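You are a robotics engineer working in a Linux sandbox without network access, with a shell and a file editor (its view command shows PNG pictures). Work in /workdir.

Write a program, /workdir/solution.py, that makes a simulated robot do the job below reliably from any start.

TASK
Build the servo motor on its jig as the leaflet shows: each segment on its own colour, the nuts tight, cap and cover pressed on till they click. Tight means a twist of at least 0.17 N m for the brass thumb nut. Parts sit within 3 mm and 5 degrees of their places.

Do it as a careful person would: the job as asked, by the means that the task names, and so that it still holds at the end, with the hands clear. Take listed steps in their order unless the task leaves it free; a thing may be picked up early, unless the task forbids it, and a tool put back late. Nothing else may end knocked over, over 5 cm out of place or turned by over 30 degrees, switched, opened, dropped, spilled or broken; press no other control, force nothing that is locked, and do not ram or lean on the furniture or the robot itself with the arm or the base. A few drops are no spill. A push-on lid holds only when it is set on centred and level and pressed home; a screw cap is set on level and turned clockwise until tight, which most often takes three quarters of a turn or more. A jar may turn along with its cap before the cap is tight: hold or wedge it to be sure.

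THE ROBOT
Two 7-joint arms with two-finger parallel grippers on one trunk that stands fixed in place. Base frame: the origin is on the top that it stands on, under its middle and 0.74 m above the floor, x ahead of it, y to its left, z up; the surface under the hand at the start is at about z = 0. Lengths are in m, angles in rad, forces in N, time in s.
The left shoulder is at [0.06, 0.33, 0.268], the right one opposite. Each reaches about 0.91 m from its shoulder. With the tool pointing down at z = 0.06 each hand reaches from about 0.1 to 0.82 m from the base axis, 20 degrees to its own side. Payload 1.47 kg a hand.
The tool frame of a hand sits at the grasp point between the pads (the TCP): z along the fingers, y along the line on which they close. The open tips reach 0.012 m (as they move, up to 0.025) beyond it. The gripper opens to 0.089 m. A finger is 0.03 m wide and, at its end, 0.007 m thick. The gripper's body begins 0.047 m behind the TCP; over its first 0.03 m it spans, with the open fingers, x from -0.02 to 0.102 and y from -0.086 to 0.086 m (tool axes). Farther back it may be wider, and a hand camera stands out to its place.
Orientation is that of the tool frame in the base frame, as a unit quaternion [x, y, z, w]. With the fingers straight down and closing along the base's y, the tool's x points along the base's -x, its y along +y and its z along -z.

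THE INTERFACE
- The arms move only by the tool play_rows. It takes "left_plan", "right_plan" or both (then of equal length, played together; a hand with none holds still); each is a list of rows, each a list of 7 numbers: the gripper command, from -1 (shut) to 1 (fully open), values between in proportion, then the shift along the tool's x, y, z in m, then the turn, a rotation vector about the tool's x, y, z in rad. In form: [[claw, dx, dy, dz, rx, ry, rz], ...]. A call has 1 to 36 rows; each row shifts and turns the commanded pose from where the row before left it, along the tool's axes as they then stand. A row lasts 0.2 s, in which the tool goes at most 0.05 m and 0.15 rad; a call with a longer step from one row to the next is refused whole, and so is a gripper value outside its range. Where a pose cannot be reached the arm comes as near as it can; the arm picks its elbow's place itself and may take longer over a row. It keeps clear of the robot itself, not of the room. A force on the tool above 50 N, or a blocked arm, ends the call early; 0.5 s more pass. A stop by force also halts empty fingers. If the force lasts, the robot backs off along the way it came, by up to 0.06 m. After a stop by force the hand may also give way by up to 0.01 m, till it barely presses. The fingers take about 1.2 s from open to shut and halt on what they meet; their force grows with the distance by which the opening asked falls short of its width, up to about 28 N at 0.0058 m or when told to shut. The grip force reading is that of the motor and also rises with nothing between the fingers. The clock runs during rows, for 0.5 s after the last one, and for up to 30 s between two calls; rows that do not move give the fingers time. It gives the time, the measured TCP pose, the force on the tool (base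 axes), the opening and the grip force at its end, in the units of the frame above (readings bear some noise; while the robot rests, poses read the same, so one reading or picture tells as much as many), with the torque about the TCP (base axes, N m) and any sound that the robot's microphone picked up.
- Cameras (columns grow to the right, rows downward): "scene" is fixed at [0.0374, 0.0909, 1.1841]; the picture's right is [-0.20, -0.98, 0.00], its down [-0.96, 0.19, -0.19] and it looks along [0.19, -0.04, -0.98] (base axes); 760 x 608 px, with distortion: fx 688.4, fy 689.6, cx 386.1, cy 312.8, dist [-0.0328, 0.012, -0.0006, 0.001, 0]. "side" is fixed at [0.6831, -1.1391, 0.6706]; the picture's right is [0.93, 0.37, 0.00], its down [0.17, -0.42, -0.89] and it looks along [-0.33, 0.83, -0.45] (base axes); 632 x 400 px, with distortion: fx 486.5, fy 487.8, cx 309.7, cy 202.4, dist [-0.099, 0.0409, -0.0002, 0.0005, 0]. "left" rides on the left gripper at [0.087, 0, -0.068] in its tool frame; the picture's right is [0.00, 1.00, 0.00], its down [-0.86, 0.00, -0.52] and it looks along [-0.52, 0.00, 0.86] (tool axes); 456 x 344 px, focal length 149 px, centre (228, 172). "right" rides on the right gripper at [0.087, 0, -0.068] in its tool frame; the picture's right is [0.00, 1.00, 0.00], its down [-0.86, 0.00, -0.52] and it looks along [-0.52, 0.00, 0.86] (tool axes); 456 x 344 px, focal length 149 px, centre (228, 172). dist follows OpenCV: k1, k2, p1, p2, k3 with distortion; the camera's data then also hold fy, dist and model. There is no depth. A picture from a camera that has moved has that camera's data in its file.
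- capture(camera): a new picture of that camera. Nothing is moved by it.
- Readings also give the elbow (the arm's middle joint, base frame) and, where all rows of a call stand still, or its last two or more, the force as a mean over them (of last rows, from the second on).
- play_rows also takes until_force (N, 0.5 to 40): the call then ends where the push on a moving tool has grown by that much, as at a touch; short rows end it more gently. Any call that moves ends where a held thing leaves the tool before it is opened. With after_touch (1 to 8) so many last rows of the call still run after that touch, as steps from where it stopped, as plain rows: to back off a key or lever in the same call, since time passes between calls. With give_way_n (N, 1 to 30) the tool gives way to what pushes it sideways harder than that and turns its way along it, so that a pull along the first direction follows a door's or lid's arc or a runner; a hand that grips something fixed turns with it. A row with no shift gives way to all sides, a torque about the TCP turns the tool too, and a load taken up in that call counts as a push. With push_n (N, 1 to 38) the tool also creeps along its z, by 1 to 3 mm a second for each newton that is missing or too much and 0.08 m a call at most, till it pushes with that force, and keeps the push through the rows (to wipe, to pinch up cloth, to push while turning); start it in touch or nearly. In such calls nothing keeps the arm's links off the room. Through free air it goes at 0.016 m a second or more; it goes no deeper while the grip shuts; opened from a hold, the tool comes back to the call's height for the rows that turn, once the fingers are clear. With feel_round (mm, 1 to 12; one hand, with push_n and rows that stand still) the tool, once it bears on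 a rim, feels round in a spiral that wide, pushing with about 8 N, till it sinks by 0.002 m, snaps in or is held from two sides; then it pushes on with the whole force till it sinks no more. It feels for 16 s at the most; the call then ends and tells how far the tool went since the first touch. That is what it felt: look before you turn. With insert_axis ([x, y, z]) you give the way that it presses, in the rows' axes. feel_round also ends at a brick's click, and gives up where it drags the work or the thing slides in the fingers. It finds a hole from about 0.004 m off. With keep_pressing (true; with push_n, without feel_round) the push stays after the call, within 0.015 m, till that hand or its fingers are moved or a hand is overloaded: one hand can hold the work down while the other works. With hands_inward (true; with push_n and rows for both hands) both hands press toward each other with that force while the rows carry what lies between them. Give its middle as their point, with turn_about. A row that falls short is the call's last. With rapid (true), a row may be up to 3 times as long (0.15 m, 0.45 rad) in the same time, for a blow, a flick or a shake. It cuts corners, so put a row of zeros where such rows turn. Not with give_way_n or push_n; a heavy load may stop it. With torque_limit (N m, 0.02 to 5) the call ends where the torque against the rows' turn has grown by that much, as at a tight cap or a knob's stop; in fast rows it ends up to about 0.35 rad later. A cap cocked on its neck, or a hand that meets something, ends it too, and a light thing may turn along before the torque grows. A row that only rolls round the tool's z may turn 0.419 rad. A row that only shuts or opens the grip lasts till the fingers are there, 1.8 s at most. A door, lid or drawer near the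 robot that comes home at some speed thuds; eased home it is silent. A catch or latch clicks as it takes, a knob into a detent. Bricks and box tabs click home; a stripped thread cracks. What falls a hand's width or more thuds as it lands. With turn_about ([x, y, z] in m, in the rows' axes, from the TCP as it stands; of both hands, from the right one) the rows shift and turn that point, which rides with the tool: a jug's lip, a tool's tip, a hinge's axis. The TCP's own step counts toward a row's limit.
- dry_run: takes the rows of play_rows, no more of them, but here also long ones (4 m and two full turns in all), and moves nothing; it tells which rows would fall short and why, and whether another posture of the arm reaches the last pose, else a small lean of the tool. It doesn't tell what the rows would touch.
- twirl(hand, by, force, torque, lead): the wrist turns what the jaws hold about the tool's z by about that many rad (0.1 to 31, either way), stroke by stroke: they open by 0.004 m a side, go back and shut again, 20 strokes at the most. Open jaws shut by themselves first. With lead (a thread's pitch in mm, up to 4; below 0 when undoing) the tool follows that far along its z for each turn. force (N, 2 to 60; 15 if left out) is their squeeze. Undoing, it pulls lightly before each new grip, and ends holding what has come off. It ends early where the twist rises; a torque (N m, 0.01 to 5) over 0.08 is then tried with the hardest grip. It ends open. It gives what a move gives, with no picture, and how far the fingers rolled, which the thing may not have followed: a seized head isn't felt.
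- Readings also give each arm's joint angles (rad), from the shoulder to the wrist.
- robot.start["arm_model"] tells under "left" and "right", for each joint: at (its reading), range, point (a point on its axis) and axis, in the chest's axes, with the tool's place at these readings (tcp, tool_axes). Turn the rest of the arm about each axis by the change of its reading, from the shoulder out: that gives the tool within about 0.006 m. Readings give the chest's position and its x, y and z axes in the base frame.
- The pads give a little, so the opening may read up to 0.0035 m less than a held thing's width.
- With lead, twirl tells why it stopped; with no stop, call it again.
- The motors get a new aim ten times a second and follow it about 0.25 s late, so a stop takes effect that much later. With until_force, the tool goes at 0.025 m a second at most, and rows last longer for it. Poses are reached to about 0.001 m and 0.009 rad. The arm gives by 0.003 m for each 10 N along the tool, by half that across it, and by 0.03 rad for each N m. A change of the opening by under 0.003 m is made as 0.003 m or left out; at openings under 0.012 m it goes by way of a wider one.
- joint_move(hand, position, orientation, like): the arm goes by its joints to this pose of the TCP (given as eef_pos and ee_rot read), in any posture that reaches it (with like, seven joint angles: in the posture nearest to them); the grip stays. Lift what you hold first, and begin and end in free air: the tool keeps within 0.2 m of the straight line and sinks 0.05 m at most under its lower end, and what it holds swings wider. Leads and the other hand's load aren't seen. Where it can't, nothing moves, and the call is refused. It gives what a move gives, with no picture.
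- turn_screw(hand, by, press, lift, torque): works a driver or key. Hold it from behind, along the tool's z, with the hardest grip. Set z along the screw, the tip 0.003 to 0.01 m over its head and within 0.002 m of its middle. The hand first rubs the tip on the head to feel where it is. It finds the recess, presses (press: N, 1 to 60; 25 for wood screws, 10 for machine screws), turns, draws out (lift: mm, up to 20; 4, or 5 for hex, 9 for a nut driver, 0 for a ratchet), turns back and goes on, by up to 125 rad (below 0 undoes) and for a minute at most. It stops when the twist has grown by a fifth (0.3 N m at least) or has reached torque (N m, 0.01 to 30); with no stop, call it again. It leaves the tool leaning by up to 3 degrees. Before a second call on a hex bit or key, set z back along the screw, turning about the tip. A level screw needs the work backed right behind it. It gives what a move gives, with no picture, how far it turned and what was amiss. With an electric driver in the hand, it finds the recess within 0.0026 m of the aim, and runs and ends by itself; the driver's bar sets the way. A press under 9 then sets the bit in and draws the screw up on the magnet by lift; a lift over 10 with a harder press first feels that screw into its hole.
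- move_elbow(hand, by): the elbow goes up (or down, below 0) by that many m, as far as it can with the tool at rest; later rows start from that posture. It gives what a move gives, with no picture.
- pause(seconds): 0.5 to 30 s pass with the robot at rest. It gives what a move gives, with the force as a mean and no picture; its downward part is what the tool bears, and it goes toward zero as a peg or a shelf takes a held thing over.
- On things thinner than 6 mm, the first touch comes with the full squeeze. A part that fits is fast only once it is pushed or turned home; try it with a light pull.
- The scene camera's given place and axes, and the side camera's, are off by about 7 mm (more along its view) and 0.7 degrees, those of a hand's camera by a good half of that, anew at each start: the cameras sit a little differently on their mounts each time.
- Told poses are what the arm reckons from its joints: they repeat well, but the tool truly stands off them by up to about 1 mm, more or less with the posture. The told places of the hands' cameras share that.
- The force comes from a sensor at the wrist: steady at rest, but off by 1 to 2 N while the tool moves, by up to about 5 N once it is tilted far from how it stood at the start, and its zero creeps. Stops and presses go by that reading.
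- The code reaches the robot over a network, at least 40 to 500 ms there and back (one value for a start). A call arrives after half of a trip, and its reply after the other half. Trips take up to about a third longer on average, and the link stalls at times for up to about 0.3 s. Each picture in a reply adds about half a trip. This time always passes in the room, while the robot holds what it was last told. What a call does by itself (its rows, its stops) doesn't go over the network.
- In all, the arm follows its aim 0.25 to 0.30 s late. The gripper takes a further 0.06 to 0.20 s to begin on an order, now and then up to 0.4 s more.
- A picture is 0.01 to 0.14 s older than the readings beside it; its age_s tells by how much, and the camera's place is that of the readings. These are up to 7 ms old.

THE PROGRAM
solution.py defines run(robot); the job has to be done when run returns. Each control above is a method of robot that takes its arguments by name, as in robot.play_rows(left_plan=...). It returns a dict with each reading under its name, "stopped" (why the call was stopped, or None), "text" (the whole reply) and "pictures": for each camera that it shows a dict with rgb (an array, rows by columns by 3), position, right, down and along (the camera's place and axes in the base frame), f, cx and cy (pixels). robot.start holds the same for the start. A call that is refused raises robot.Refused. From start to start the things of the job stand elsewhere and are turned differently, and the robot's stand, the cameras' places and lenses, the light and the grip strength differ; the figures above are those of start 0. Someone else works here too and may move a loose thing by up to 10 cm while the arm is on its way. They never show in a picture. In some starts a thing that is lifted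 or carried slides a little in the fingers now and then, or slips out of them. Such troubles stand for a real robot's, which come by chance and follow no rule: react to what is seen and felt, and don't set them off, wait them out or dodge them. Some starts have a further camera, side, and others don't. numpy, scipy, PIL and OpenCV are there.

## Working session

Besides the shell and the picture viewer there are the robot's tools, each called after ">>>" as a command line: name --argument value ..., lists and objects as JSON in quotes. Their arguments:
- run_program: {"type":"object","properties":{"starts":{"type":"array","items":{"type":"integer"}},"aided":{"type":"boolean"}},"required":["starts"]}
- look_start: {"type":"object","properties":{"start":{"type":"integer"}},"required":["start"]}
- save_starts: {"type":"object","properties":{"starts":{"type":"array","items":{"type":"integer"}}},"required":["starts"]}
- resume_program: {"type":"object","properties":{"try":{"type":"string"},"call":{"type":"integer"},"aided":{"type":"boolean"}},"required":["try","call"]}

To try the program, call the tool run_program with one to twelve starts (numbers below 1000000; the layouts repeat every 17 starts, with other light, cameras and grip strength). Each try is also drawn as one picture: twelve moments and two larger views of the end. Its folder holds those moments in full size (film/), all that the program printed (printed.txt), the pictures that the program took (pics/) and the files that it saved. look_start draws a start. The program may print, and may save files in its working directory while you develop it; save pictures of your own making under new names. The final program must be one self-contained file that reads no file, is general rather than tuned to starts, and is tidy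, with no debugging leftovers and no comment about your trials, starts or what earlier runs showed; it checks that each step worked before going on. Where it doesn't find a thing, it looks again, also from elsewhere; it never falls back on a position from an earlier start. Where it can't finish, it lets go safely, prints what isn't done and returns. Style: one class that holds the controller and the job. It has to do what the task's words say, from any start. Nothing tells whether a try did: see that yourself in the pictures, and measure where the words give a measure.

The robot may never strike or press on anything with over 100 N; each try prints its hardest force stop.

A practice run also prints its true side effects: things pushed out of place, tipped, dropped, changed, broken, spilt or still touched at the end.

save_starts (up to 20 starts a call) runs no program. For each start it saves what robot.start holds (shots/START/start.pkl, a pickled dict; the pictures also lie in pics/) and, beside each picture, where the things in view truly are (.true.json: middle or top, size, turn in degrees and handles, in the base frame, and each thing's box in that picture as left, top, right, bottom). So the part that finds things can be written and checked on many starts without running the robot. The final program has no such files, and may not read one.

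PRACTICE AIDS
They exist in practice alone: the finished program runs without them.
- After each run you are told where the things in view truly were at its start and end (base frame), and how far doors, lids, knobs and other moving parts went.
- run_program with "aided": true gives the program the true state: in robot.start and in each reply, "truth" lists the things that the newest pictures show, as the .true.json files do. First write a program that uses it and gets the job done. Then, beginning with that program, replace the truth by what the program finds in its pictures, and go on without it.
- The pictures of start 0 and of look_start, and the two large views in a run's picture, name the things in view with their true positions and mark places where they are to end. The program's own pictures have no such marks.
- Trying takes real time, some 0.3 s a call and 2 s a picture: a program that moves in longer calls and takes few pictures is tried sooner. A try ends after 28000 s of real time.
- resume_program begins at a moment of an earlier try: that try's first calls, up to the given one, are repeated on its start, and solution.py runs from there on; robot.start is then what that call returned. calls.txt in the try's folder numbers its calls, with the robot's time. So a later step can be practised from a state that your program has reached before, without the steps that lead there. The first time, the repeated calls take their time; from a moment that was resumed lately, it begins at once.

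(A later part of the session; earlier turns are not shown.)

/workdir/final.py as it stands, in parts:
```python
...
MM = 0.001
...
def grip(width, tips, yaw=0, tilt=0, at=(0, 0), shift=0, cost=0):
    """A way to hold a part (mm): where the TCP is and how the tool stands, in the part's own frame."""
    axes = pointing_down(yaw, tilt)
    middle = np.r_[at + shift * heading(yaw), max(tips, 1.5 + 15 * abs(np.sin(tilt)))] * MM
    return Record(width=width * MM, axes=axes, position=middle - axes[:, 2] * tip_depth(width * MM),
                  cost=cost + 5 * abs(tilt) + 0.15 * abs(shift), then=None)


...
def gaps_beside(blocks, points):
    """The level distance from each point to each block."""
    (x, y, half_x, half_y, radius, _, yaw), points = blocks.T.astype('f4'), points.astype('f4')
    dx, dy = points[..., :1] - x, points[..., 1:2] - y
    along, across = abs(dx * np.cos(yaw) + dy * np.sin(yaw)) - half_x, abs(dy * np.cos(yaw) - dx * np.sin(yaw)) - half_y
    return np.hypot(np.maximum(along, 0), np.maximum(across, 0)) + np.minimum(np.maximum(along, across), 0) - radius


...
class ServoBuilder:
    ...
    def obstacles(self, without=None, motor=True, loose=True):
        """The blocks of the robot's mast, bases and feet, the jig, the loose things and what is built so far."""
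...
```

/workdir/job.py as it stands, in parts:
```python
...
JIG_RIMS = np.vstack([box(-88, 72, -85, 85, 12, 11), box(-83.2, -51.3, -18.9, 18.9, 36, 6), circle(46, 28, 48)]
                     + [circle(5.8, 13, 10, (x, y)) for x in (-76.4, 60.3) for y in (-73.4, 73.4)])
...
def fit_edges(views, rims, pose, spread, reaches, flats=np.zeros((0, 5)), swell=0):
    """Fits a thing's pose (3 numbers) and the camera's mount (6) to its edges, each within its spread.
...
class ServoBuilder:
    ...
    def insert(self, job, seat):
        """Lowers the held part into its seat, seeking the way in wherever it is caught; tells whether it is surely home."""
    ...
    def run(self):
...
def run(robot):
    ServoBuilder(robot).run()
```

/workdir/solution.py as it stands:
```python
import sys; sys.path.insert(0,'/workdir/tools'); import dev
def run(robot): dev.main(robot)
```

```bash
cd /workdir && sed -n 800,1190p final.py
```

```text
    def forward(self, hand, joints):
        """The tool's position and axes at these joint angles, and how they change with each."""
        arm, about, shift, axes, points = self.arms[hand], np.eye(3), np.zeros(3), [], []
        for axis, point, change in zip(arm.axes, arm.points, joints - arm.at):
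            axes.append(about @ axis)
            points.append(about @ point + shift)
            about = about @ turn(axis * change)
            shift = points[-1] - about @ point
        position = about @ arm.tcp + shift
        return position, about @ arm.tool, np.vstack([np.cross(axes, position - points).T, np.transpose(axes)])

    def solve(self, hand, position, axes, joints):
        """Joint angles for a pose, near the given ones."""
        for _ in range(25):
            here, stand, slopes = self.forward(hand, joints)
            error = np.r_[position - here, stand @ turn_between(stand, axes)]
            if norm(error) < 2e-4:
                break
            change = slopes.T @ np.linalg.solve(slopes @ slopes.T + 1e-4 * np.eye(6), error)
            joints = np.clip(joints + change / max(1, norm(change) / 0.4), *self.arms[hand].limits.T)
        return joints

    def wrist(self, hand, position, axes):
        """The wrist's bearing, level distance and height as seen from the shoulder, for one position or an array of them."""
        x, y, z = np.moveaxis(position - WRIST_LENGTH * axes[:, 2] - self.arms[hand].shoulder, -1, 0)
        return np.arctan2(y, x), np.hypot(x, y), z

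    def upright_posture(self, hand, position, axes):
        """Joint angles with the elbow straight above the line from the shoulder to the wrist."""
        bearing, out, up = self.wrist(hand, position, axes)
        upper, fore, span = norm(UPPER_ARM), norm(FOREARM), np.hypot(out - WRIST_OFFSET, up)
        lift = np.arccos(np.clip((upper ** 2 + span ** 2 - fore ** 2) / (2 * upper * span), -1, 1))
        bend = np.arccos(np.clip((upper ** 2 + fore ** 2 - span ** 2) / (2 * upper * fore), -1, 1))
        shoulder = np.arctan2(out - WRIST_OFFSET, up) - lift - np.arctan2(*UPPER_ARM)
        elbow = np.pi - bend + np.arctan2(*UPPER_ARM) + np.arctan2(*FOREARM)
        roll = -wrap(yaw_of(axes) - bearing - np.pi)
        guess = np.array([-SIDES[hand] * bearing, shoulder, 0, elbow, 0, np.pi - shoulder - elbow, -SIDES[hand] * roll])
        return self.solve(hand, position, axes, np.clip(guess, *self.arms[hand].limits.T))

    def reaches(self, hand, position, axes):
        """Whether the upright posture takes the tool to a pose with the elbow up and all joints clear of their limits."""
        joints = self.upright_posture(hand, position, axes)
        return (norm(self.forward(hand, joints)[0] - position) < MM and abs(joints[2]) < 1 and joints[5] > 0.4
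                and abs(joints[:, None] - self.arms[hand].limits).min() > 0.1)

    def strain(self, hand, position, axes, lift=50 * MM):
        """How awkward a pose is for the arm, with room to lift from it; infinite where it is out of reach."""
        bearing, out, up = self.wrist(hand, position, axes)
        far, near = np.hypot(out - WRIST_OFFSET, up + lift), np.hypot(out, up)
        roll = abs(wrap(yaw_of(axes) - bearing - np.pi))
        own = self.arms[hand].shoulder[:2]

        def distance(shoulder, point=np.zeros(3)):
            return np.linalg.norm((position + axes @ point)[..., :2] - shoulder, axis=-1)

        inner = np.minimum(distance(own), distance(own, CAMERA) - 0.03)
        across = np.min([distance(own * (1, -1), point) + slack for point, slack in ((0 * UP, 0), (-WRIST_LENGTH * UP, 0), (CAMERA, 0.045))], 0)
        beyond = (far > 0.64) | (near < 0.19) | (roll > 2.85) | (inner < 0.095) | (abs(bearing) > 2.3) | (across < 0.2)
        limits = ramp(far, 0.56, 0.64), ramp(near, 0.25, 0.19), ramp(across, 0.27, 0.2), ramp(inner, 0.115, 0.085)
        return np.where(beyond, np.inf, 3 * np.sum(np.square(limits), 0) + 0.1 * roll + 1.5 * ramp(roll, 2.4, 2.85))[()]

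    def within_reach(self, hand, position, axes, z):
        """The point at this height over a position, moved in or out as far as the upright posture needs."""
        point = np.r_[position[:2], z]
        bearing, out, up = self.wrist(hand, point, axes)
        nearest, farthest = (WRIST_OFFSET + np.sqrt(max(span ** 2 - up ** 2, 0.09 ** 2)) for span in (0.15, 0.638))
        return point + heading3(bearing) * (np.clip(out, nearest, farthest) - out)

    # ------------------------------------------------------------ room to move

    def obstacles(self, without=None, motor=True, loose=True):
        """The blocks of the robot's mast, bases and feet, the jig, the loose things and what is built so far."""
        blocks = [[(0, 0, 0, 0, 0.04, 1, 0)], [(*arm.shoulder[:2], 0, 0, 0.05, 0.15, 0) for arm in self.arms.values()],
                  [(0, 0, 0, 0, 0.055, 0.03, 0)], [(*arm.shoulder[:2], 0, 0, 0.068, 0.02, 0) for arm in self.arms.values()]]
        blocks += [blocks_at(JIG, pose) for pose in list(self.jig.values())[:motor]]
        blocks += [blocks_at(part.model, part.pose, part.foot) for part in self.loose * loose + self.built * motor
                   if part is not without and not part.lost]
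        return np.vstack(blocks)

    def gap(self, points, blocks):
        """The least distance from the points to the blocks, and that to the fixed things of the room."""
        blocks = blocks[gaps_beside(blocks, points.mean(0)) < 0.25]
        to_blocks = np.maximum(gaps_beside(blocks, points), points[:, 2:] - blocks[:, 5]).min(initial=1)
        return to_blocks, np.maximum(self.room[tuple(cell_of(points).T)], points[:, 2:] - LEVELS).min()

    def body(self, hand):
        """Points of the hand as it is now, and of what it holds, in tool axes."""
        points = hand_points(self.width(hand))
        if self.held:
            hold, outline = self.held.grip, self.held.part.model.outline[:, :3]
            foot = np.vstack([outline * (share, share, 0) for share in (1, 0.7, 0.35)]) - UP * self.held.sag
            points = np.vstack([points, (foot - hold.position) @ hold.axes])
        return points

    def awkwardness(self, hand, position, axes, width, blocks):
        """The cost of a tool pose by its reach and the room round it; infinite where it cannot be taken."""
        cost = self.strain(hand, position, axes)
        if cost == np.inf:
            return cost
        to_blocks, to_room = self.gap(position + hand_points(width) @ axes.T, blocks)
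        if to_blocks < -6 * MM:
            return np.inf
        cost += 2 * sum(hand == side and norm(position - point) < 15 * MM and norm(turn_between(axes, frame)) < 0.2 for side, point, frame in self.mishaps)
        return cost + 2.5 * ramp(to_blocks, 10 * MM, 0) ** 2 + 60 * ramp(to_blocks, 1.5 * MM, -6 * MM) + 12 * ramp(to_room, 25 * MM, 0) ** 2

    def hover(self, hand, position, axes, margin=18 * MM):
        """The lowest point straight above a position at which the hand is clear of everything."""
        points, blocks = position + self.body(hand) @ axes.T, self.obstacles()[POSTS:]
        for lift in np.arange(0, 0.2, 8 * MM):
            to_blocks, to_room = self.gap(points + UP * lift, blocks)
            if min(to_blocks, points[:, 2].min() + lift) > margin and (self.held or to_room > 5 * MM or lift > 0.11):
                break
        return position + UP * lift

    def rise(self, hand, z=None):
        """Straight up, gently at first: to this height or into free air, as far as the arm reaches there."""
        here, axes = self.aims[hand]
        z = self.hover(hand, here, axes)[2] if z is None else z
        if z > here[2] + MM:
            self.glide(hand, np.r_[here[:2], min(z, here[2] + 7 * MM)], pace=3.5 * MM)
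        if z > here[2] + 8 * MM:
            self.glide(hand, np.r_[here[:2], z], pace=20 * MM)

    def travel(self, hand, position, axes):
        """From free air to free air, as low as the things on the way allow; ends as near as the arm's reach allows."""
        if self.active not in (None, hand):
            self.park(self.active)
        self.active = hand
        (here, stand), points, blocks = self.pose(hand), self.body(hand), self.obstacles()

        def least_gap(poses):
            return min(min(self.gap(point + points @ frame.T, blocks)) for point, frame, *_ in poses)

        needed, routes = min(30 * MM, least_gap([(here, stand), (position, axes)]) - 3 * MM), []
        for z in np.arange(max(here[2], position[2]), 0.47, 25 * MM):
            first, last = self.within_reach(hand, here, stand, z), self.within_reach(hand, position, axes, z)
            begin = self.solve(hand, first, stand, np.array(self.now[hand + '_joint angles']))
            end = self.upright_posture(hand, last, axes)
            poses = [self.forward(hand, joints) for joints in np.linspace(begin, end, 8 + int(10 * norm(end - begin)))]
            poses += [(point, stand) for point in np.linspace(here, first, 5)] + [(point, axes) for point in np.linspace(last, position, 5)]
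            routes.append((least_gap(poses), -z, first, last, begin, end))
            if routes[-1][0] >= needed:
                break
        _, _, first, last, begin, end = max(routes, key=lambda route: route[:2])
        if norm(first - here) > 4 * MM:
            self.move(hand, first)
        for joints in np.linspace(begin, end, int(abs(end[0] - begin[0]) / 1.2) + 2)[1:-1]:
            self.swing(hand, *self.forward(hand, joints)[:2], joints)
        self.swing(hand, last, axes, end)
        if norm(last - position) > 0.5 * MM:
            self.move(hand, position, axes)

    def swing(self, hand, position, axes, joints):
        reply = self.robot.joint_move(hand=hand, position=position.tolist(), like=joints.tolist(),
                                      orientation=Rotation.from_matrix(axes).as_quat().tolist())
        stopped = self.note(hand, reply, (position, axes))
        if stopped and LOOSENED not in stopped:
            raise RuntimeError(f'the {hand} arm was stopped: {stopped}')

    def route(self, hand, position, axes):
        """Poses, a row apart, that take the held part to above a pose: low over the mat, round the other things, up beside the jig."""
        (here, stand), blocks, points = self.aims[hand], self.obstacles(), self.body(hand) @ axes.T
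        posts, things = (tops_near(some, GRID[::2, ::2], 13 * MM) for some in (blocks[:POSTS], blocks[POSTS:]))
        everything = np.max([posts, things, ((self.room[::2, ::2] < 25 * MM) * LEVELS).max(2)], 0)
        to_climb = np.maximum(things, ((self.room[::2, ::2] < 4 * MM) * np.minimum(LEVELS, 0.12)).max(2))

        def clear_height(places, angle, ground=everything):
            turned = points @ turn(UP * angle).T
            cells = cell_of(places[..., None, :2] + turned[:, :2]) // 2
            return (ground[cells[..., 0], cells[..., 1]] - turned[:, 2]).max(-1) + CARRY_GAP

        def on_jig(places):
            return gaps_beside(blocks_at(JIG, self.jig[hand])[:1], places)[..., 0] < 30 * MM

        ends = np.array([np.r_[here[:2], wrap(yaw_of(stand) - yaw_of(axes))], np.r_[position[:2], 0]])
        first, last = cell_of(np.array([ends.min(0) - 0.16, ends.max(0) + 0.16])) // 4 * 4
        places = GRID[first[0]:last[0] + 1:4, first[1]:last[1] + 1:4]
        crowding = ramp(gaps_beside(blocks, places).min(2), 80 * MM, 20 * MM)
        heights = np.dstack([np.maximum(clear_height(places, angle), on_jig(places) * max(here[2], position[2])) for angle in ANY_YAW])
        strains = np.dstack([self.strain(hand, np.dstack([places, heights[..., k]]), turn(UP * angle) @ axes, 0) for k, angle in enumerate(ANY_YAW)])
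        costs = 1 + crowding[..., None] + (heights - heights.min()) / (12 * MM) + np.minimum(strains, 500)
        steps = np.array([4 * CELL, 4 * CELL, ANY_YAW[1]])
        nodes = np.round((ends - np.r_[places[0, 0], 0]) / steps).astype(int) % costs.shape
        path = cheapest_path(costs, *nodes) * steps + np.r_[places[0, 0], 0]
        path = np.vstack([ends[0], path, ends[1]])
        path[::-1, 2] = np.unwrap(path[::-1, 2])
        for _ in range(4):
            path[1:-1] = (path[:-2] + 2 * path[1:-1] + path[2:]) / 4
        z = maximum_filter(np.array([clear_height(place, place[2], to_climb) for place in path]), 5, mode='nearest')
        z[-1] = max(z[-1], position[2])
        z = np.maximum(z, on_jig(path) * z[on_jig(path)].max(initial=0))
        path = np.vstack([np.r_[ends[0, :2], path[0, 2], here[2]], np.c_[path, z]])
        changes = np.diff(path, axis=0) / (22 * MM, 22 * MM, 0.13, 25 * MM)
        changes[changes[:, 3] < 0, 3] *= 2
        rows = np.r_[0, np.linalg.norm(changes, axis=1).cumsum()]
        marks = rows[-1] * eased(rows[-1])
        path = np.transpose([np.interp(marks, rows, column) for column in path.T])
        return [(np.array([x, y, z]), turn(UP * angle) @ axes) for x, y, angle, z in path]

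    def carry(self, position, axes):
        """Takes the held part to the free air above a pose; by the joints if the arm cannot follow the low route."""
        hand = self.held.hand
        self.rise(hand)
        for _ in range(2):
            poses = self.route(hand, position, axes)
            for begin in range(0, len(poses), MOST_ROWS):
                stopped = self.follow(hand, poses[begin:begin + MOST_ROWS])
                if stopped and LOOSENED not in stopped:
                    raise RuntimeError(f'the {hand} arm was stopped: {stopped}')
                if norm(self.aims[hand][0] - poses[begin:begin + MOST_ROWS][-1][0]) > 3 * MM:
                    break
            if norm(self.aims[hand][0][:2] - position[:2]) < 10 * MM and self.move(hand, np.r_[position[:2], self.aims[hand][0][2]], axes):
                return
        self.travel(hand, poses[-1][0], axes)

    def polar_pose(self, hand, radius, bearing, z):
        """A pose by its distance and outward bearing from the shoulder, with the camera looking back."""
        bearing *= SIDES[hand]
        return np.r_[self.arms[hand].shoulder[:2] + radius * heading(bearing), z], pointing_down(bearing + np.pi)

    def park(self, hand):
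        self.active = None
        self.travel(hand, *self.polar_pose(hand, 0.47, 1.1, 0.36))
        self.active = None

    # ------------------------------------------------------------ looking

    def look(self, hand):
        return make_view(self.robot.capture(camera=hand)['pictures'][hand], self.mounts[hand])

    def map_room(self, heights):
        """Keeps, for each height level, how far each cell is from anything fixed that reaches it."""
        heights = cv2.morphologyEx(cv2.morphologyEx(heights, cv2.MORPH_OPEN, np.ones((3, 3))), cv2.MORPH_CLOSE, np.ones((7, 7)))
        self.room = np.dstack([CELL * cv2.distanceTransform((heights < level - 15 * MM).astype('u1'), cv2.DIST_L2, 3) for level in LEVELS])

    def survey(self):
        """Pictures of the whole bench from above everything that stands on it."""
        views = []
        for hand in SIDES:
            for radius, bearing in SURVEY:
                self.travel(hand, *self.polar_pose(hand, radius, bearing, 0.34))
                views.append(self.look(hand))
        return views

    def views_round(self, hand, xy, stations, back=35 * MM):
        """Pictures of a place with the camera so far back from it; a station is a turn away from the easiest yaw, and a height."""
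        views, bearing = [], self.wrist(hand, np.r_[xy, 0], pointing_down(0))[0]
        for away, z in stations:
            axes = pointing_down(bearing + np.pi + away)
            position = self.within_reach(hand, np.r_[xy, z] + axes[:, 0] * (back - CAMERA[0]), axes, z)
            while position[2] < 0.34 and min(self.gap(position + self.body(hand) @ axes.T, self.obstacles())) < 20 * MM:
                position = self.within_reach(hand, position, axes, position[2] + 20 * MM)
            if self.strain(hand, position, axes, -10 * MM) < np.inf:
                self.travel(hand, position, axes)
                views.append(self.look(hand))
        return views

    def calibrate(self, hand, guess):
        """Finds the camera's mount and the jig's pose, as this arm reckons it, from close pictures of the jig."""
        views = self.views_round(hand, guess[:2], ((0, 0.27), (-0.7, 0.18), (-2.1, 0.18), (0.7, 0.18), (2.1, 0.18)))
        numbers, agreement = fit_edges(views, JIG_RIMS, guess, [5 * MM, 5 * MM, 2 * DEG] + [4 * MM] * 3 + [0.007] * 3,
                                       (8, 6, 4, 3, 2, 2), JIG_TABS)
        if agreement < 0.45 or norm(numbers[3:6]) > 25 * MM:
            raise RuntimeError(f'the {hand} camera did not make out the jig')
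        self.jig[hand], self.mounts[hand][:] = numbers[:3], numbers[3:9]
        return views

    def read_colours(self, views):
        """The colour of each pocket: the two of each colour that suit the pictures best."""
        spots = np.vstack([circle(3, 28, 6, (31, 0)), circle(2.5, 12, 4, (55, 0))])
        spots = placed(around(spots, POCKETS), next(iter(self.jig.values()))).reshape(len(POCKETS), -1, 5)
        votes = {colour: sum(sample(likeness(view.raw, colour), project(view, spots)).mean(1) for view in views) for colour in COLOURS}
        return max(set(itertools.permutations(COLOURS * 2)), key=lambda order: sum(votes[colour][k] for k, colour in enumerate(order)))

    def off_fixtures(self):
        """The cells in which a loose part can stand."""
        fixed = np.vstack([blocks_at(JIG, next(iter(self.jig.values())))[:1], self.obstacles()[:2 * POSTS]])
        return tops_near(fixed, GRID, 3 * MM) == 0

    def get_bearings(self):
        """Finds the jig, its colours, the parts and the fixed things round them."""
        self.map_room(np.zeros(CELLS, 'f4'))
        for hand in SIDES:
            self.move(hand, np.r_[self.pose(hand)[0][:2], 0.36])
        self.park('right')
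        views = self.survey()
        found = sightings(views, JIG, np.ones(CELLS, bool), most=4)
        if not found or found[0][0] < 0.07:
            raise RuntimeError('the jig is not to be seen')
        self.map_room(carve(views))
        close = [view for hand in ('right', 'left') for view in self.calibrate(hand, found[0][1])]
        self.colours = self.read_colours(close)
        self.take_stock(views + close, np.ones(CELLS, bool), 0.1)
        heights = carve(views + close)
        heights[tops_near(self.obstacles()[2 * POSTS:], GRID, 20 * MM) > 0] = 0
        self.map_room(heights)

    def ledges(self):
        """The surfaces of the jig and the motor on which a part could come to rest: their cells by their heights."""
        blocks = self.obstacles(motor=True, loose=False)[2 * POSTS:]
        tops = tops_near(blocks[blocks[:, 3] + blocks[:, 4] > 15 * MM], GRID, 6 * MM)
        return {float(top): tops == top for top in np.unique(tops)[1:]}

    def take_stock(self, views, region, least):
        """Brings the list of loose parts up to date within a region of the bench; lost ones may also lie on their side or on the jig."""
        open_to_doubt = [part for part in self.loose if part.lost or region[tuple(cell_of(part.pose))] and not part.fallen]
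        settled = [part for part in self.loose + self.built if not any(part is other for other in open_to_doubt)]
        wanted = {kind: model.count - sum(part.kind == kind for part in settled) for kind, model in SHAPES.items()}
        lost, spotted, bench = {part.kind for part in self.loose if part.lost}, [], region & self.off_fixtures()
        open_mat = cv2.dilate((self.room[..., 0] > 0).astype('u1'), np.ones((9, 9))) > 0
        for kind in filter(wanted.get, wanted):
            for foot, cells in [(0, bench & open_mat), *self.ledges().items()] if kind in lost else [(0, bench)]:
                spotted += spot(views, kind, cells & region, foot, kind in lost)
        for thing in spotted:
            thing.score /= 2 ** sum(thing.kind == kind and norm(thing.pose[:2] - place) < 12 * MM for kind, place in self.misses)
            thing.score *= not any(overlap(thing, part) for part in settled if part.kind == thing.kind or not part.job)
        for thing in recognise([thing for thing in spotted if thing.score > least], wanted):
            known = [part for part in open_to_doubt if part.kind == thing.kind]
            if known:
                old = min(known, key=lambda part: norm(part.pose[:2] - thing.pose[:2]))
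                open_to_doubt, self.loose = others(open_to_doubt, old), others(self.loose, old)
                thing.fallen = old.lost or thing.model is not SHAPES[thing.kind]
            self.loose.append(thing)

    def candidates(self, kind):
        """The loose parts of a kind. Lost parts are looked for round their last place, and everywhere if none of this kind is left."""
        def known():
            return [part for part in self.loose if part.kind == kind and not part.lost]

        def views_near(xy):
            hand = min(SIDES, key=lambda hand: abs(norm(xy - self.arms[hand].shoulder[:2]) - 0.4))
            return self.views_round(hand, xy, ((0, 0.3), (-0.8, 0.2), (-2.2, 0.2), (0.8, 0.2), (2.2, 0.2)))

        for place in [part.pose[:2] for part in self.loose if part.lost and part.kind == kind]:
            self.take_stock(views_near(place), np.linalg.norm(GRID - place, axis=2) < 0.25, 0.27)
        if not known():
            self.take_stock(self.survey() + views_near(self.jig['left'][:2]), np.ones(CELLS, bool), 0.07)
        if not known():
            raise RuntimeError(f'the {kind} is not to be seen')
        return known()

    def station_over(self, hand, part, yaw):
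        """A pose with the camera close above a part, or as nearly as the arm can, and the tool near this yaw."""
        top, blocks, wishes, stations = part.foot + part.model.top, self.obstacles(), [], []
        for away, share, tilt in itertools.product((0, 0.8, -0.8, 1.6, -1.6, 2.4, -2.4), (1, 0.5, 0, -0.5), (0, -0.25, 0.25, -0.45)):
            axes = pointing_down(yaw + away, tilt)
            position = np.r_[part.pose[:2] - share * (axes @ CAMERA)[:2], top + 55 * MM]
            wishes.append((0.3 * abs(away) + 3 * (1 - share) + 4 * abs(tilt) + self.strain(hand, position, axes, 20 * MM) / 2, position, axes))
        for cost, position, axes in sorted(wishes, key=lambda wish: wish[0]):
            if stations and cost > min(station[0] for station in stations) - 15 * 55 * MM:
                break
            position = self.hover(hand, position, axes)
            to_room = self.gap(position + self.body(hand) @ axes.T, blocks)[1]
            stations.append((cost + 15 * (position[2] - top) + 10 * ramp(to_room, 25 * MM, 0) + self.strain(hand, position, axes, 0) / 2, position, axes))
        return min(stations, key=lambda station: station[0])[1:]

    def inspect(self, hand, part, yaw):
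        """Looks at a part closely and gives it its exact pose and, after a fall, which way up it is."""
        self.travel(hand, *self.station_over(hand, part, yaw))
        views, fits = seen_from([self.look(hand)], part.foot), []
        for model in attitudes(part.kind, True):
            pose, score = settle(views, model, part.pose[:2], cluttered=True)
            belief = 1 if part.fallen or model is part.model else 0.45
            for flip in (0, np.pi) if model.period > np.pi and part.kind != 'rotor' else (0,):
                spread = 3 * MM, 3 * MM, 10 * DEG * bool(model.period)
                numbers, agreement = fit_edges(views, model.rims, pose + (0, 0, flip), spread, (4, 3, 2, 1.5), swell=0.5)
                fits.append((belief * score * (agreement + 0.02 * np.cos(numbers[2] - part.pose[2])), score, agreement, model, numbers[:3]))
        _, score, agreement, model, pose = max(fits, key=lambda fit: fit[0])
        if score > 0.2 and agreement > 0.25:
            part.model, part.pose, part.seen_by, part.fallen = model, pose, hand, part.fallen or model is not part.model
            part.inverted = part.fallen and shows_underside(views[0], part)
        elif part.job:
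            part.seen_by = hand
        else:
            self.lose(part, f'the {part.kind} is no longer where it was seen')

    def doubt(self, part, trouble):
        """Notes that a part could not be taken; it may have moved or may lie askew."""
        part.snags, part.seen_by, part.fallen = part.snags + 1 + part.fallen, None, True
        raise RuntimeError(trouble)

    def lose(self, part, trouble):
        part.lost, part.job = True, None
        self.misses.append((part.kind, part.pose[:2]))
        raise RuntimeError(trouble)

    # ------------------------------------------------------------ choosing a grip

    def seat_pose(self, hand, job, yaw):
        x, y, turned = self.jig[hand]
        return np.r_[(x, y) + turn(UP * turned)[:2, :2] @ job.at, turned + yaw]
```

```bash
cd /workdir && sed -n 1190,1583p final.py
```

```text
        return np.r_[(x, y) + turn(UP * turned)[:2, :2] @ job.at, turned + yaw]

    def choose(self, parts, grips, seats, foot):
        """The cheapest way to take one of the parts and hold it at one of the seats (poses by hand), or None."""
        best = None
        for hold, part, hand in itertools.product(sorted(grips, key=lambda hold: hold.cost), parts, SIDES):
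            if best and hold.cost > best.cost:
                break
            blocks = self.obstacles(without=part)
            take, turned = min((self.awkwardness(hand, *hold_pose(hold, part.pose + (0, 0, angle), part.foot), hold.width + 10 * MM, blocks), angle)
                               for angle in turns_of(part.model))
            if take + hold.cost >= (best.cost if best else np.inf):
                continue
            blocks = self.obstacles(without=part, motor=foot == 0)
            put, seat = min(((self.awkwardness(hand, *hold_pose(hold, seat, foot), hold.width + 6 * MM, blocks), seat) for seat in seats[hand]),
                            key=lambda option: option[0])
            cost = hold.cost + take + put + 0.2 * (hand != self.active)
            if cost < (best.cost if best else np.inf):
                best = Record(cost=cost, hand=hand, part=part, grip=hold, turned=turned, seat=seat)
        return best

    def plan(self, parts, job):
        """The best way to bring one of the parts straight to its seat or, if the first lies wrong way up, to tip it where it is."""
        part = parts[0]
        if part.model is SHAPES[part.kind] and not part.inverted:
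            return self.choose(parts, job.grips, {hand: [self.seat_pose(hand, job, yaw) for yaw in job.yaws] for hand in SIDES}, job.release)
        blocks, ways = self.obstacles(without=part), []
        for hand, hold, turned in itertools.product(SIDES, tipping_grips(part), turns_of(part.model)):
            seat = part.pose + (0, 0, turned)
            poses = [hold_pose(stage, seat) for stage in (hold, hold.then)]
            cost = sum(self.awkwardness(hand, *pose, hold.width + 10 * MM, blocks) for pose in poses) + 0.2 * (hand != self.active)
            cost += 2 * np.cos(seat[2] - self.wrist(hand, poses[0][0], pointing_down(0))[0]) ** 2
            ways.append((cost, poses, Record(cost=cost, hand=hand, part=part, grip=hold, turned=turned, seat=seat)))
        for cost, poses, way in sorted(ways, key=lambda option: option[0])[:6]:
            if cost < np.inf and all(self.reaches(way.hand, *pose) for pose in poses):
                return way
        return None

    def free_spots(self, near, without=None):
        """Open places on the mat, well apart: a few that both arms reach and a few that suit one of them."""
        spots, chosen = GRID[::7, ::7].reshape(-1, 2), []
        reach = np.array([np.linalg.norm(spots - arm.shoulder[:2], axis=1) for arm in self.arms.values()])
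        room = np.minimum(gaps_beside(self.obstacles(without), spots).min(1), self.room[tuple(cell_of(spots).T)][:, 0])
        merit = np.minimum(room, 0.13) - 0.1 * np.linalg.norm(spots - near, axis=1)
        for suitable in 3 * [(reach.min(0) > 0.25) & (reach.max(0) < 0.62)] + 3 * [abs(reach.min(0) - 0.38) < 0.1]:
            chosen.append(spots[np.argmax(merit - ~suitable)])
            merit -= 0.5 * (np.linalg.norm(spots - chosen[-1], axis=1) < 70 * MM)
        return [place for place in chosen if gaps_beside(self.obstacles(without), place).min() > 30 * MM]

    def plan_relay(self, parts, job):
        """A way to move one of the parts to an open place from which it can be brought to the jig, or None."""
        ways = []
        for part in parts:
            home, foot, grips = part.pose, part.foot, bench_grips(part) + job.grips * bool(part.job)
            for place in self.free_spots(home[:2], part):
                options = []
                for yaw in np.arange(0, part.model.period or 0.1, 45 * DEG):
                    part.pose, part.foot = np.r_[place, yaw], 0
                    onward = self.plan([part], job)
                    options += [(onward.cost + 2.5 + 2 * norm(place - home[:2]), yaw)] if onward else []
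                part.pose, part.foot = home, foot
                for cost, yaw in sorted(options)[:2]:
                    if cost < min((way.cost for way in ways), default=np.inf):
                        seats = [np.r_[place, yaw + angle] for angle in turns_of(part.model)]
                        way = self.choose([part], grips, dict.fromkeys(SIDES, seats), 0)
                        ways += [Record(**{**vars(way), 'cost': way.cost + cost})] if way else []
        return cheapest(ways)

    def plan_drag(self, part):
        """The best way to draw a part towards open mat with the fingertips on its top, or None."""
        blocks, ways = self.obstacles(without=part), []
        paths = part.pose[:2] + np.linspace(0, 60 * MM, 7)[:, None, None] * heading(ANY_YAW).T
        room = np.minimum(gaps_beside(blocks[blocks[:, 5] > part.foot + MM], paths).min(2), self.room[..., 0][tuple(cell_of(paths).T)].T)
        openness = np.sqrt(np.clip(room / part.model.girth - 0.3, 0, 3)).sum(0) - 5 * abs(np.linalg.norm(paths[-1], axis=1) - 0.35)
        seat = np.r_[paths[-1, openness.argmax()], part.pose[2]]
        for hand, hold in itertools.product(SIDES, dragging_grips(part)):
            cost = max(self.awkwardness(hand, *hold_pose(hold, pose, part.foot), 0, blocks) for pose in (part.pose, seat))
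            cost += hold.cost + 20 * (part.snags < 2) - 20 * (part.snags > 1)
            ways.append(Record(cost=cost, hand=hand, part=part, grip=hold, turned=0, seat=seat))
        return cheapest(way for way in ways if way.cost < np.inf)

    # ------------------------------------------------------------ taking and putting

    def come_down(self, hand, position, axes, spare=0, pace=4 * MM):
        """To a pose by way of the free air above it; tells whether it met something on the way down."""
        self.target = hand, position, axes
        if self.held:
            self.carry(position + UP * spare, axes)
            self.move(hand, np.minimum(self.hover(hand, position + UP * spare, axes, 8 * MM), self.aims[hand][0] + (1, 1, 0)))
        else:
            self.travel(hand, self.hover(hand, position + UP * spare, axes), axes)
        return bool(self.glide(hand, position, pace=pace, until_force=6))

    def take(self, way):
        """Closes the fingers on a part whose exact pose is known."""
        hand, part, hold = way.hand, way.part, way.grip
        position, axes = hold_pose(hold, part.pose + (0, 0, way.turned), part.foot)
        self.set_opening(hand, hold.width + 10 * MM)
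        lead_in = axes[:, 2] * 25 * MM * bool(hold.then)
        met = self.come_down(hand, position - lead_in, axes, 15 * MM * part.fallen, (4 - 1.5 * part.fallen) * MM)
        if met or hold.then and self.glide(hand, position, pace=2.5 * MM, until_force=6):
            self.doubt(part, f'the fingers met something on their way to the {part.kind}')
        width = self.set_opening(hand, hold.width - 2 * MM if part.kind == 'seal' else 0)
        if abs(width - hold.width + MM) > 3.5 * MM:
            self.set_opening(hand, max(width, hold.width) + 8 * MM)
            self.doubt(part, f'the fingers did not close on the {part.kind}')
        miss = (self.pose(hand)[0] - position) @ axes * (1, 0, 1)
        self.loose, part.seen_by, part.job, part.snags = others(self.loose, part), None, None, 0
        self.held = Record(hand=hand, part=part, sag=0, grip=Record(width=hold.width, axes=hold.axes, position=hold.position + hold.axes @ miss))

    def drag(self, way):
        """Sets the fingertips on a part and draws it to another place, where it has to be looked for."""
        hand, part = way.hand, way.part
        position, axes = hold_pose(way.grip, part.pose, part.foot)
        self.set_opening(hand, 0)
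        if not self.come_down(hand, position - UP * 0.6 * part.model.blocks[0, 5], axes, 25 * MM, 2.5 * MM):
            self.lose(part, f'the {part.kind} is not to be felt where it was seen')
        here, shift = self.aims[hand][0], np.r_[way.seat[:2] - part.pose[:2], 0]
        self.follow(hand, [(here + share * shift, axes) for share in np.linspace(0, 1, 21)], push_n=5, until_force=15)
        self.mishaps.append(self.target)
        part.pose, part.lost, part.job = way.seat, True, None
        self.rise(hand)

    def foot_height(self):
        return self.height(self.held.hand) - self.held.grip.position[2]

    def let_go(self, parts, seat, foot):
        """Opens the fingers a little and enters the part in a list at its new place."""
        held, self.held = self.held, None
        held.part.pose, held.part.foot = seat, foot
        parts.append(held.part)
        self.set_opening(held.hand, held.grip.width + 6 * MM)

    def put_down(self, seat):
        hand, hold = self.held.hand, self.held.grip
        if not self.come_down(hand, *hold_pose(hold, seat, 6 * MM)):
            self.lower(hand, hold.position[2] - 3 * MM, force=3, pace=1.5 * MM)
        self.let_go(self.loose, seat, 0)

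    def tip(self, way):
        """Turns the part just taken a quarter turn about the line on which the fingers close."""
        position, axes = hold_pose(way.grip.then, way.seat, 25 * MM)
        self.rise(way.hand, self.height(way.hand) + 25 * MM)
        before = self.aims[way.hand]
        self.move(way.hand, position, axes)
        if norm(turn_between(self.pose(way.hand)[1], axes)) > 0.1:
            self.move(way.hand, *before)
            raise RuntimeError(f'the {way.hand} arm cannot turn the {way.part.kind} over')
        self.held.grip, way.part.model, way.part.inverted = way.grip.then, way.grip.model, False

    def clear_hands(self):
        """Ends with empty hands in free air."""
        if self.held:
            hand, hold, self.held.sag, self.held.part.fallen = self.held.hand, self.held.grip, 15 * MM, True
            here, blocks, width = self.pose(hand)[0][:2], self.obstacles(), hold.width + 6 * MM
            seats = [np.r_[place, yaw] for place in self.free_spots(here) for yaw in ANY_YAW]
            self.put_down(min(seats, key=lambda seat: 3 * norm(seat[:2] - here) + self.awkwardness(hand, *hold_pose(hold, seat), width, blocks)))
        if self.active:
            self.rise(self.active)

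    def best_way(self, parts, job):
        """What to do next with one of these parts; one that rests on or against the jig first goes to an open place."""
        first, plate = parts[0], blocks_at(JIG, self.jig['left'])[:1]
        leaning = first.fallen and gaps_beside(plate, placed(first.model.outline, first.pose)).min() < MM
        way = None if first.foot or leaning else self.plan(parts, job)
        if not way or way.cost > 7:
            way = cheapest([way, self.plan_relay(parts, job)])
        if not way or way.cost > 20 or way.part.snags > 1:
            way = cheapest([way, self.plan_drag(way.part if way else first)])
        if not way:
            self.lose(first, f'no hand can take the {job.kind}')
        return way

    def checked_way(self, job):
        """The best way for this step, planned anew after a close look at the part; fallen parts come first."""
        parts = self.candidates(job.kind)
        way = self.best_way([part for part in parts if part.fallen][:1] or parts, job)
        for _ in range(3):
            if way.part.seen_by != way.hand:
                self.inspect(way.hand, way.part, yaw_of(hold_pose(way.grip, way.part.pose + (0, 0, way.turned))[1]))
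                way = self.best_way([way.part], job)
        return way

    def fetch(self, job):
        """Ends holding a part for this step, after standing it up or moving it to an open place if need be; gives its seat."""
        for _ in range(9):
            way = self.checked_way(job)
            if not way.grip.width:
                self.drag(way)
                continue
            self.take(way)
            if norm(way.seat[:2] - self.seat_pose(way.hand, job, 0)[:2]) < MM:
                return way.seat
            if way.grip.then:
                self.tip(way)
            self.put_down(way.seat)
            self.rise(way.hand)
        raise RuntimeError(f'no hand can bring the {job.kind} to the jig')

    # ------------------------------------------------------------ fitting

    def insert(self, job, seat):
        """Lowers the held part into its seat, seeking the way in wherever it is caught; tells whether it is surely home."""
        hand, hold = self.held.hand, self.held.grip
        position, axes = hold_pose(hold, seat, job.release)
        touched = self.come_down(hand, *hold_pose(hold, seat, job.entry + 4 * MM), spare=4 * MM)
        beyond = 3.5 * MM if job.release == job.foot or job.kind == 'nut' else 0
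        level, centre, tries, self.clicked = np.inf, seat, 0, False
        while True:
            touched = touched or self.lower(hand, position[2] - beyond, *((4, 1.8 * MM) if job.probes is None else (2.5, 1.2 * MM)))
            if job.kind == 'shield' and 1.5 * MM < self.foot_height() - job.release < 7 * MM:
                self.lower(hand, position[2] - beyond, 7, 1.2 * MM)
            foot = self.foot_height()
            if job.kind == 'nut' and foot < job.release - 3 * MM:
                raise RuntimeError('the nut does not catch its thread')
            if foot < job.release + 1.5 * MM:
                return touched and job.release == job.foot
            if foot < level - 2 * MM:
                level, centre, tries = foot, seat, 0
                if job.kind.endswith('segment') and self.hemmed_in(hand, seat[2]):
                    return False
            if foot > job.entry + 3 * MM or tries == (2 if job.probes is None else len(job.probes)):
                break
            if job.probes is None:
                self.follow(hand, [self.aims[hand]] * 3, push_n=6, feel_round=4, insert_axis=np.round(-UP @ axes, 3).tolist())
                if norm(self.pose(hand)[0][:2] - position[:2]) > 4.5 * MM:
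                    raise RuntimeError(f'the {job.kind} slid off its place')
            else:
                seat = centre + turn(UP * centre[2]) @ job.probes[tries]
                self.rise(hand, self.height(hand) + 2.5 * MM)
                self.glide(hand, *hold_pose(hold, seat, self.aims[hand][0][2] - hold.position[2]), pace=1.5 * MM, until_force=3)
            touched, tries = False, tries + 1
        if foot < min(job.release + 6 * MM, job.entry - 3 * MM):
            return False
        raise RuntimeError(f'the {job.kind} does not go into its place')

    def hemmed_in(self, hand, yaw):
        """Whether something keeps the held part from moving in this direction, as the wall of its pocket does."""
        here = self.aims[hand][0]
        self.glide(hand, here + UP * MM)
        blocked = self.glide(hand, here + UP * MM + 5 * MM * heading3(yaw), pace=0.8 * MM, until_force=3.5)
        self.glide(hand, here + UP * MM, pace=2 * MM)
        return bool(blocked)

    def press(self, hand, forces):
        """Pushes down harder and harder; tells whether something clicked home."""
        for force in forces:
            if not self.clicked:
                self.lower(hand, self.height(hand) - 4 * MM - force * 0.4 * MM, force, pace=1.3 * MM)
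        return self.clicked

    def easiest(self, job, holds, foot, without):
        """Of these ways to have the fingers on a fitted part, the best: its hand, the hold, and the tool's position and axes."""
        def cost(hand, hold, position, axes):
            change = 0.2 * norm(turn_between(self.pose(hand)[1], axes)) + (hand != self.active)
            return hold.cost + change + self.awkwardness(hand, position, axes, hold.width, blocks)

        blocks = self.obstacles(without)
        return min(((hand, hold, *hold_pose(hold, self.seat_pose(hand, job, yaw), foot)) for hand in SIDES for hold in holds for yaw in job.yaws),
                   key=lambda option: cost(*option))

    def check(self, job, part):
        """Feels for the top of a part that should be in its place, and presses it home where it needs that."""
        self.clear_hands()
        hand, touch, position, axes = self.easiest(job, job.touches, job.foot, part)
        self.set_opening(hand, touch.width)
        if not self.come_down(hand, position + UP * 5 * MM, axes, spare=job.entry - job.foot):
            self.lower(hand, position[2] - 4 * MM)
        above = self.height(hand) - position[2]
        if job.clicks and -2 * MM < above < 4 * MM:
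            self.press(hand, (15, 28, 40))
        elif 1.5 * MM < above < job.release - job.foot + 4 * MM:
            self.lower(hand, position[2] - 8 * MM, 12, MM)
            self.rise(hand, self.height(hand) + 5 * MM)
            self.lower(hand, position[2] - 4 * MM)
            above = self.height(hand) - position[2]
        if not self.clicked if job.clicks else abs(above) > 2 * MM:
            self.built, part.foot, part.lost = others(self.built, part), job.foot + above, bool(above < -2 * MM)
            part.fallen = True
            self.loose.append(part)
            raise RuntimeError(f'the {job.kind} is not in its place')

    def fit(self, job):
        """One try at one step."""
        seat = self.seat_pose(self.active, job, job.yaws[0])
        part = next((part for part in self.loose if part.kind == job.kind and part.lost and part.foot > job.foot - 2 * MM
                     and norm(part.pose[:2] - seat[:2]) < 12 * MM), None)
        if part:
            self.loose, home = others(self.loose, part), False
            part.model, part.pose, part.foot, part.lost = SHAPES[job.kind], seat, job.foot, False
            self.built.append(part)
        else:
            seat = self.fetch(job)
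            hand, part = self.held.hand, self.held.part
            home = self.insert(job, seat)
            if job.clicks:
                home = self.press(hand, (10, 20))
            self.let_go(self.built, seat, job.foot)
        part.job = job
        if job.kind == 'nut':
            self.spin(part, 31, 0.07, job.release)
        if not home:
            self.check(job, part)

    def spin(self, nut, angle, torque, foot):
        """Turns a nut clockwise by so much, or until it takes this twist; gives how far it turned if it did, else None."""
        hand, _, position, axes = self.easiest(nut.job, [grip(34, 6.5)], foot, nut)
        if norm((self.pose(self.active)[0] - position) * (1, 1, 0.4)) < 2 * MM:
            hand = self.active
        else:
            self.rise(self.active)
            self.set_opening(hand, 34 * MM)
            self.come_down(hand, position, axes)
        turned = 0
        while angle - turned > 0.5:
            stopped = self.note(hand, self.robot.twirl(hand=hand, by=angle - turned, torque=torque, lead=1.0))
            self.opening[hand] = self.width(hand)
            turned += abs(self.now['fingers rolled'])
            if 'twist' in stopped or 'too hard' in stopped:
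                return turned
            if 'nothing' in stopped or self.now['fingers rolled'] == 0:
                break
        return None

    def tighten(self):
        """Runs the nuts down onto the shield, then tightens them in turn until none of them gives any more."""
        nuts = [part for part in self.built if part.kind == 'nut']
        for nut in nuts:
            self.spin(nut, 25, 0.07, 106 * MM)
        for _ in range(4):
            turns = [self.spin(nut, 12, 0.22, 105 * MM) for nut in nuts]
            if None not in turns and max(turns) < 1:
                break
        if None in turns:
            raise RuntimeError('a nut does not come tight')
        self.tight = True

    # ------------------------------------------------------------ the job

    def segment_step(self, pocket, filled):
        grips = segment_grips((pocket - 1) % 6 in filled, (pocket + 1) % 6 in filled, 1 if pocket % 2 else -1)
        touches = [grip(0, 51, yaw, at=(3, 0)) for yaw in (np.pi / 2, -np.pi / 2)]
        return step(self.colours[pocket] + ' segment', grips, touches, 28, 34, 32 * heading(POCKETS[pocket]), POCKETS[pocket:pocket + 1],
                    probes=PROBES)

    def segment_steps(self):
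        """The segments in turn round the jig, ending at the pocket whose segment is easiest to hold aslant."""
        def cost(pocket):
            job = self.segment_step(pocket, range(6))
            way = self.plan(self.candidates(job.kind), job)
            return way.cost if way else np.inf

        last = min(range(6), key=cost)
        order = [(last + 1 + k) % 6 for k in range(6)]
        return [self.segment_step(pocket, order[:k]) for k, pocket in enumerate(order)]

    def do(self, action, *arguments, tries=12):
        """Tries a step until it has worked, shunning the poses at which something went wrong."""
        self.mishaps, self.misses, self.target = [], [], None
        for attempt in range(tries, 0, -1):
            try:
                self.clear_hands()
                return action(*arguments)
            except (RuntimeError, self.robot.Refused) as trouble:
                print(trouble)
                self.mishaps += [self.target] * bool(self.target)
                self.target = None
                if attempt == 1:
                    raise

    def build(self):
        """The whole job in the leaflet's order."""
        self.do(self.get_bearings)
        self.do(self.fit, FIRST_BEARING)
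        for job in self.do(self.segment_steps) + UP_TO_NUTS:
            self.do(self.fit, job)
        self.do(self.tighten, tries=3)
        for job in AFTER_NUTS:
            self.do(self.fit, job)

    def run(self):
        try:
            self.build()
        except (RuntimeError, self.robot.Refused):
            missing = [kind for kind, model in SHAPES.items() if kind != 'stand' and sum(part.kind == kind for part in self.built) < model.count]
            print('Not done:', ', '.join(missing + ['tightening the nuts'] * (not self.tight)))
        try:
            self.do(lambda: self.active and self.park(self.active))
        except (RuntimeError, self.robot.Refused):
            print('The hand could not be moved clear.')


def run(robot):
    ServoBuilder(robot).run()
```

```bash
cd /workdir && python3 - <<'E'
import sys; sys.path.insert(0,'/workdir/tools'); from ed import sub
import subprocess
print(subprocess.run("grep -n 'for tilt in (0,)\\]\\|return \\[place for place in chosen\\|numbers, agreement = fit_edges(views, JIG_RIMS' src/*.py",shell=True,capture_output=True,text=True).stdout)
E
cat tools/ed.py; cat tools/build.py
```

```text
src/c_hand.py:85:        return [grip(18, 31, yaw, tilt, (0, 4.5 * (before - after))) for yaw in yaws for tilt in (0,)]
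src/e_look.py:37:        numbers, agreement = fit_edges(views, JIG_RIMS, guess, [5 * MM, 5 * MM, 2 * DEG] + [4 * MM] * 3 + [0.007] * 3,
src/f_job.py:53:        return [place for place in chosen if gaps_beside(self.obstacles(without), place).min() > 30 * MM]

def sub(name, *pairs):
    import glob
    path=glob.glob(f'/workdir/src/{name}_*.py')[0]; s=open(path).read()
    for a,b in zip(pairs[::2],pairs[1::2]):
        if isinstance(a,tuple):
            assert s.count(a[0])==1,(path,s.count(a[0]),a[0][:80]); i=s.index(a[0]); j=s.index(a[1],i) if a[1] else len(s); s=s[:i]+b+s[j:]
        else:
            assert s.count(a)==1,(path,s.count(a),a[:80]); s=s.replace(a,b)
    open(path,'w').write(s)
import glob
s=''.join(open(f).read() for f in sorted(glob.glob('/workdir/src/[a-z]_*.py')))
open('/workdir/job.py','w').write(s); print(len(s.split('\n')),'lines')
import re
open('/workdir/final.py','w').write(''.join(l for l in open('/workdir/job.py') if not re.match(r"\s+print\('(caught|felt|pressed)'",l)))
```

```bash
cd /workdir && python3 - <<'E'
import sys; sys.path.insert(0,'/workdir/tools'); from ed import sub
sub('c', "return [grip(18, 31, yaw, tilt, (0, 4.5 * (before - after))) for yaw in yaws for tilt in (0,)]",
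    "return [grip(18, 31, yaw, at=(0, 4.5 * (before - after))) for yaw in yaws]")
sub('e', "        numbers, agreement = fit_edges(views, JIG_RIMS,", "        if not views:\n            raise RuntimeError(f'the {hand} arm does not reach the jig')\n        numbers, agreement = fit_edges(views, JIG_RIMS,")
sub('f', "if gaps_beside(self.obstacles(without), place).min() > 30 * MM]", "if gaps_beside(self.obstacles(without), place).min() > 30 * MM] or chosen[:1]")
E
python3 tools/build.py && cp final.py solution.py && python3 -c "import solution" && python3 -m pyflakes solution.py; python3 -c "
for l in (3,4,6,9,11,12,13,14,15,0,1,2,5,7,8,10,16): print(l, [n for n in range(5100,5117) if n%17==l])"
```

```text
1590 lines
3 [5103]
4 [5104]
6 [5106]
9 [5109]
11 [5111]
12 [5112]
13 [5113]
14 [5114]
15 [5115]
0 [5100]
1 [5101]
2 [5102]
5 [5105]
7 [5107]
8 [5108]
10 [5110]
16 [5116]
python3.13: No module named pyflakes
```

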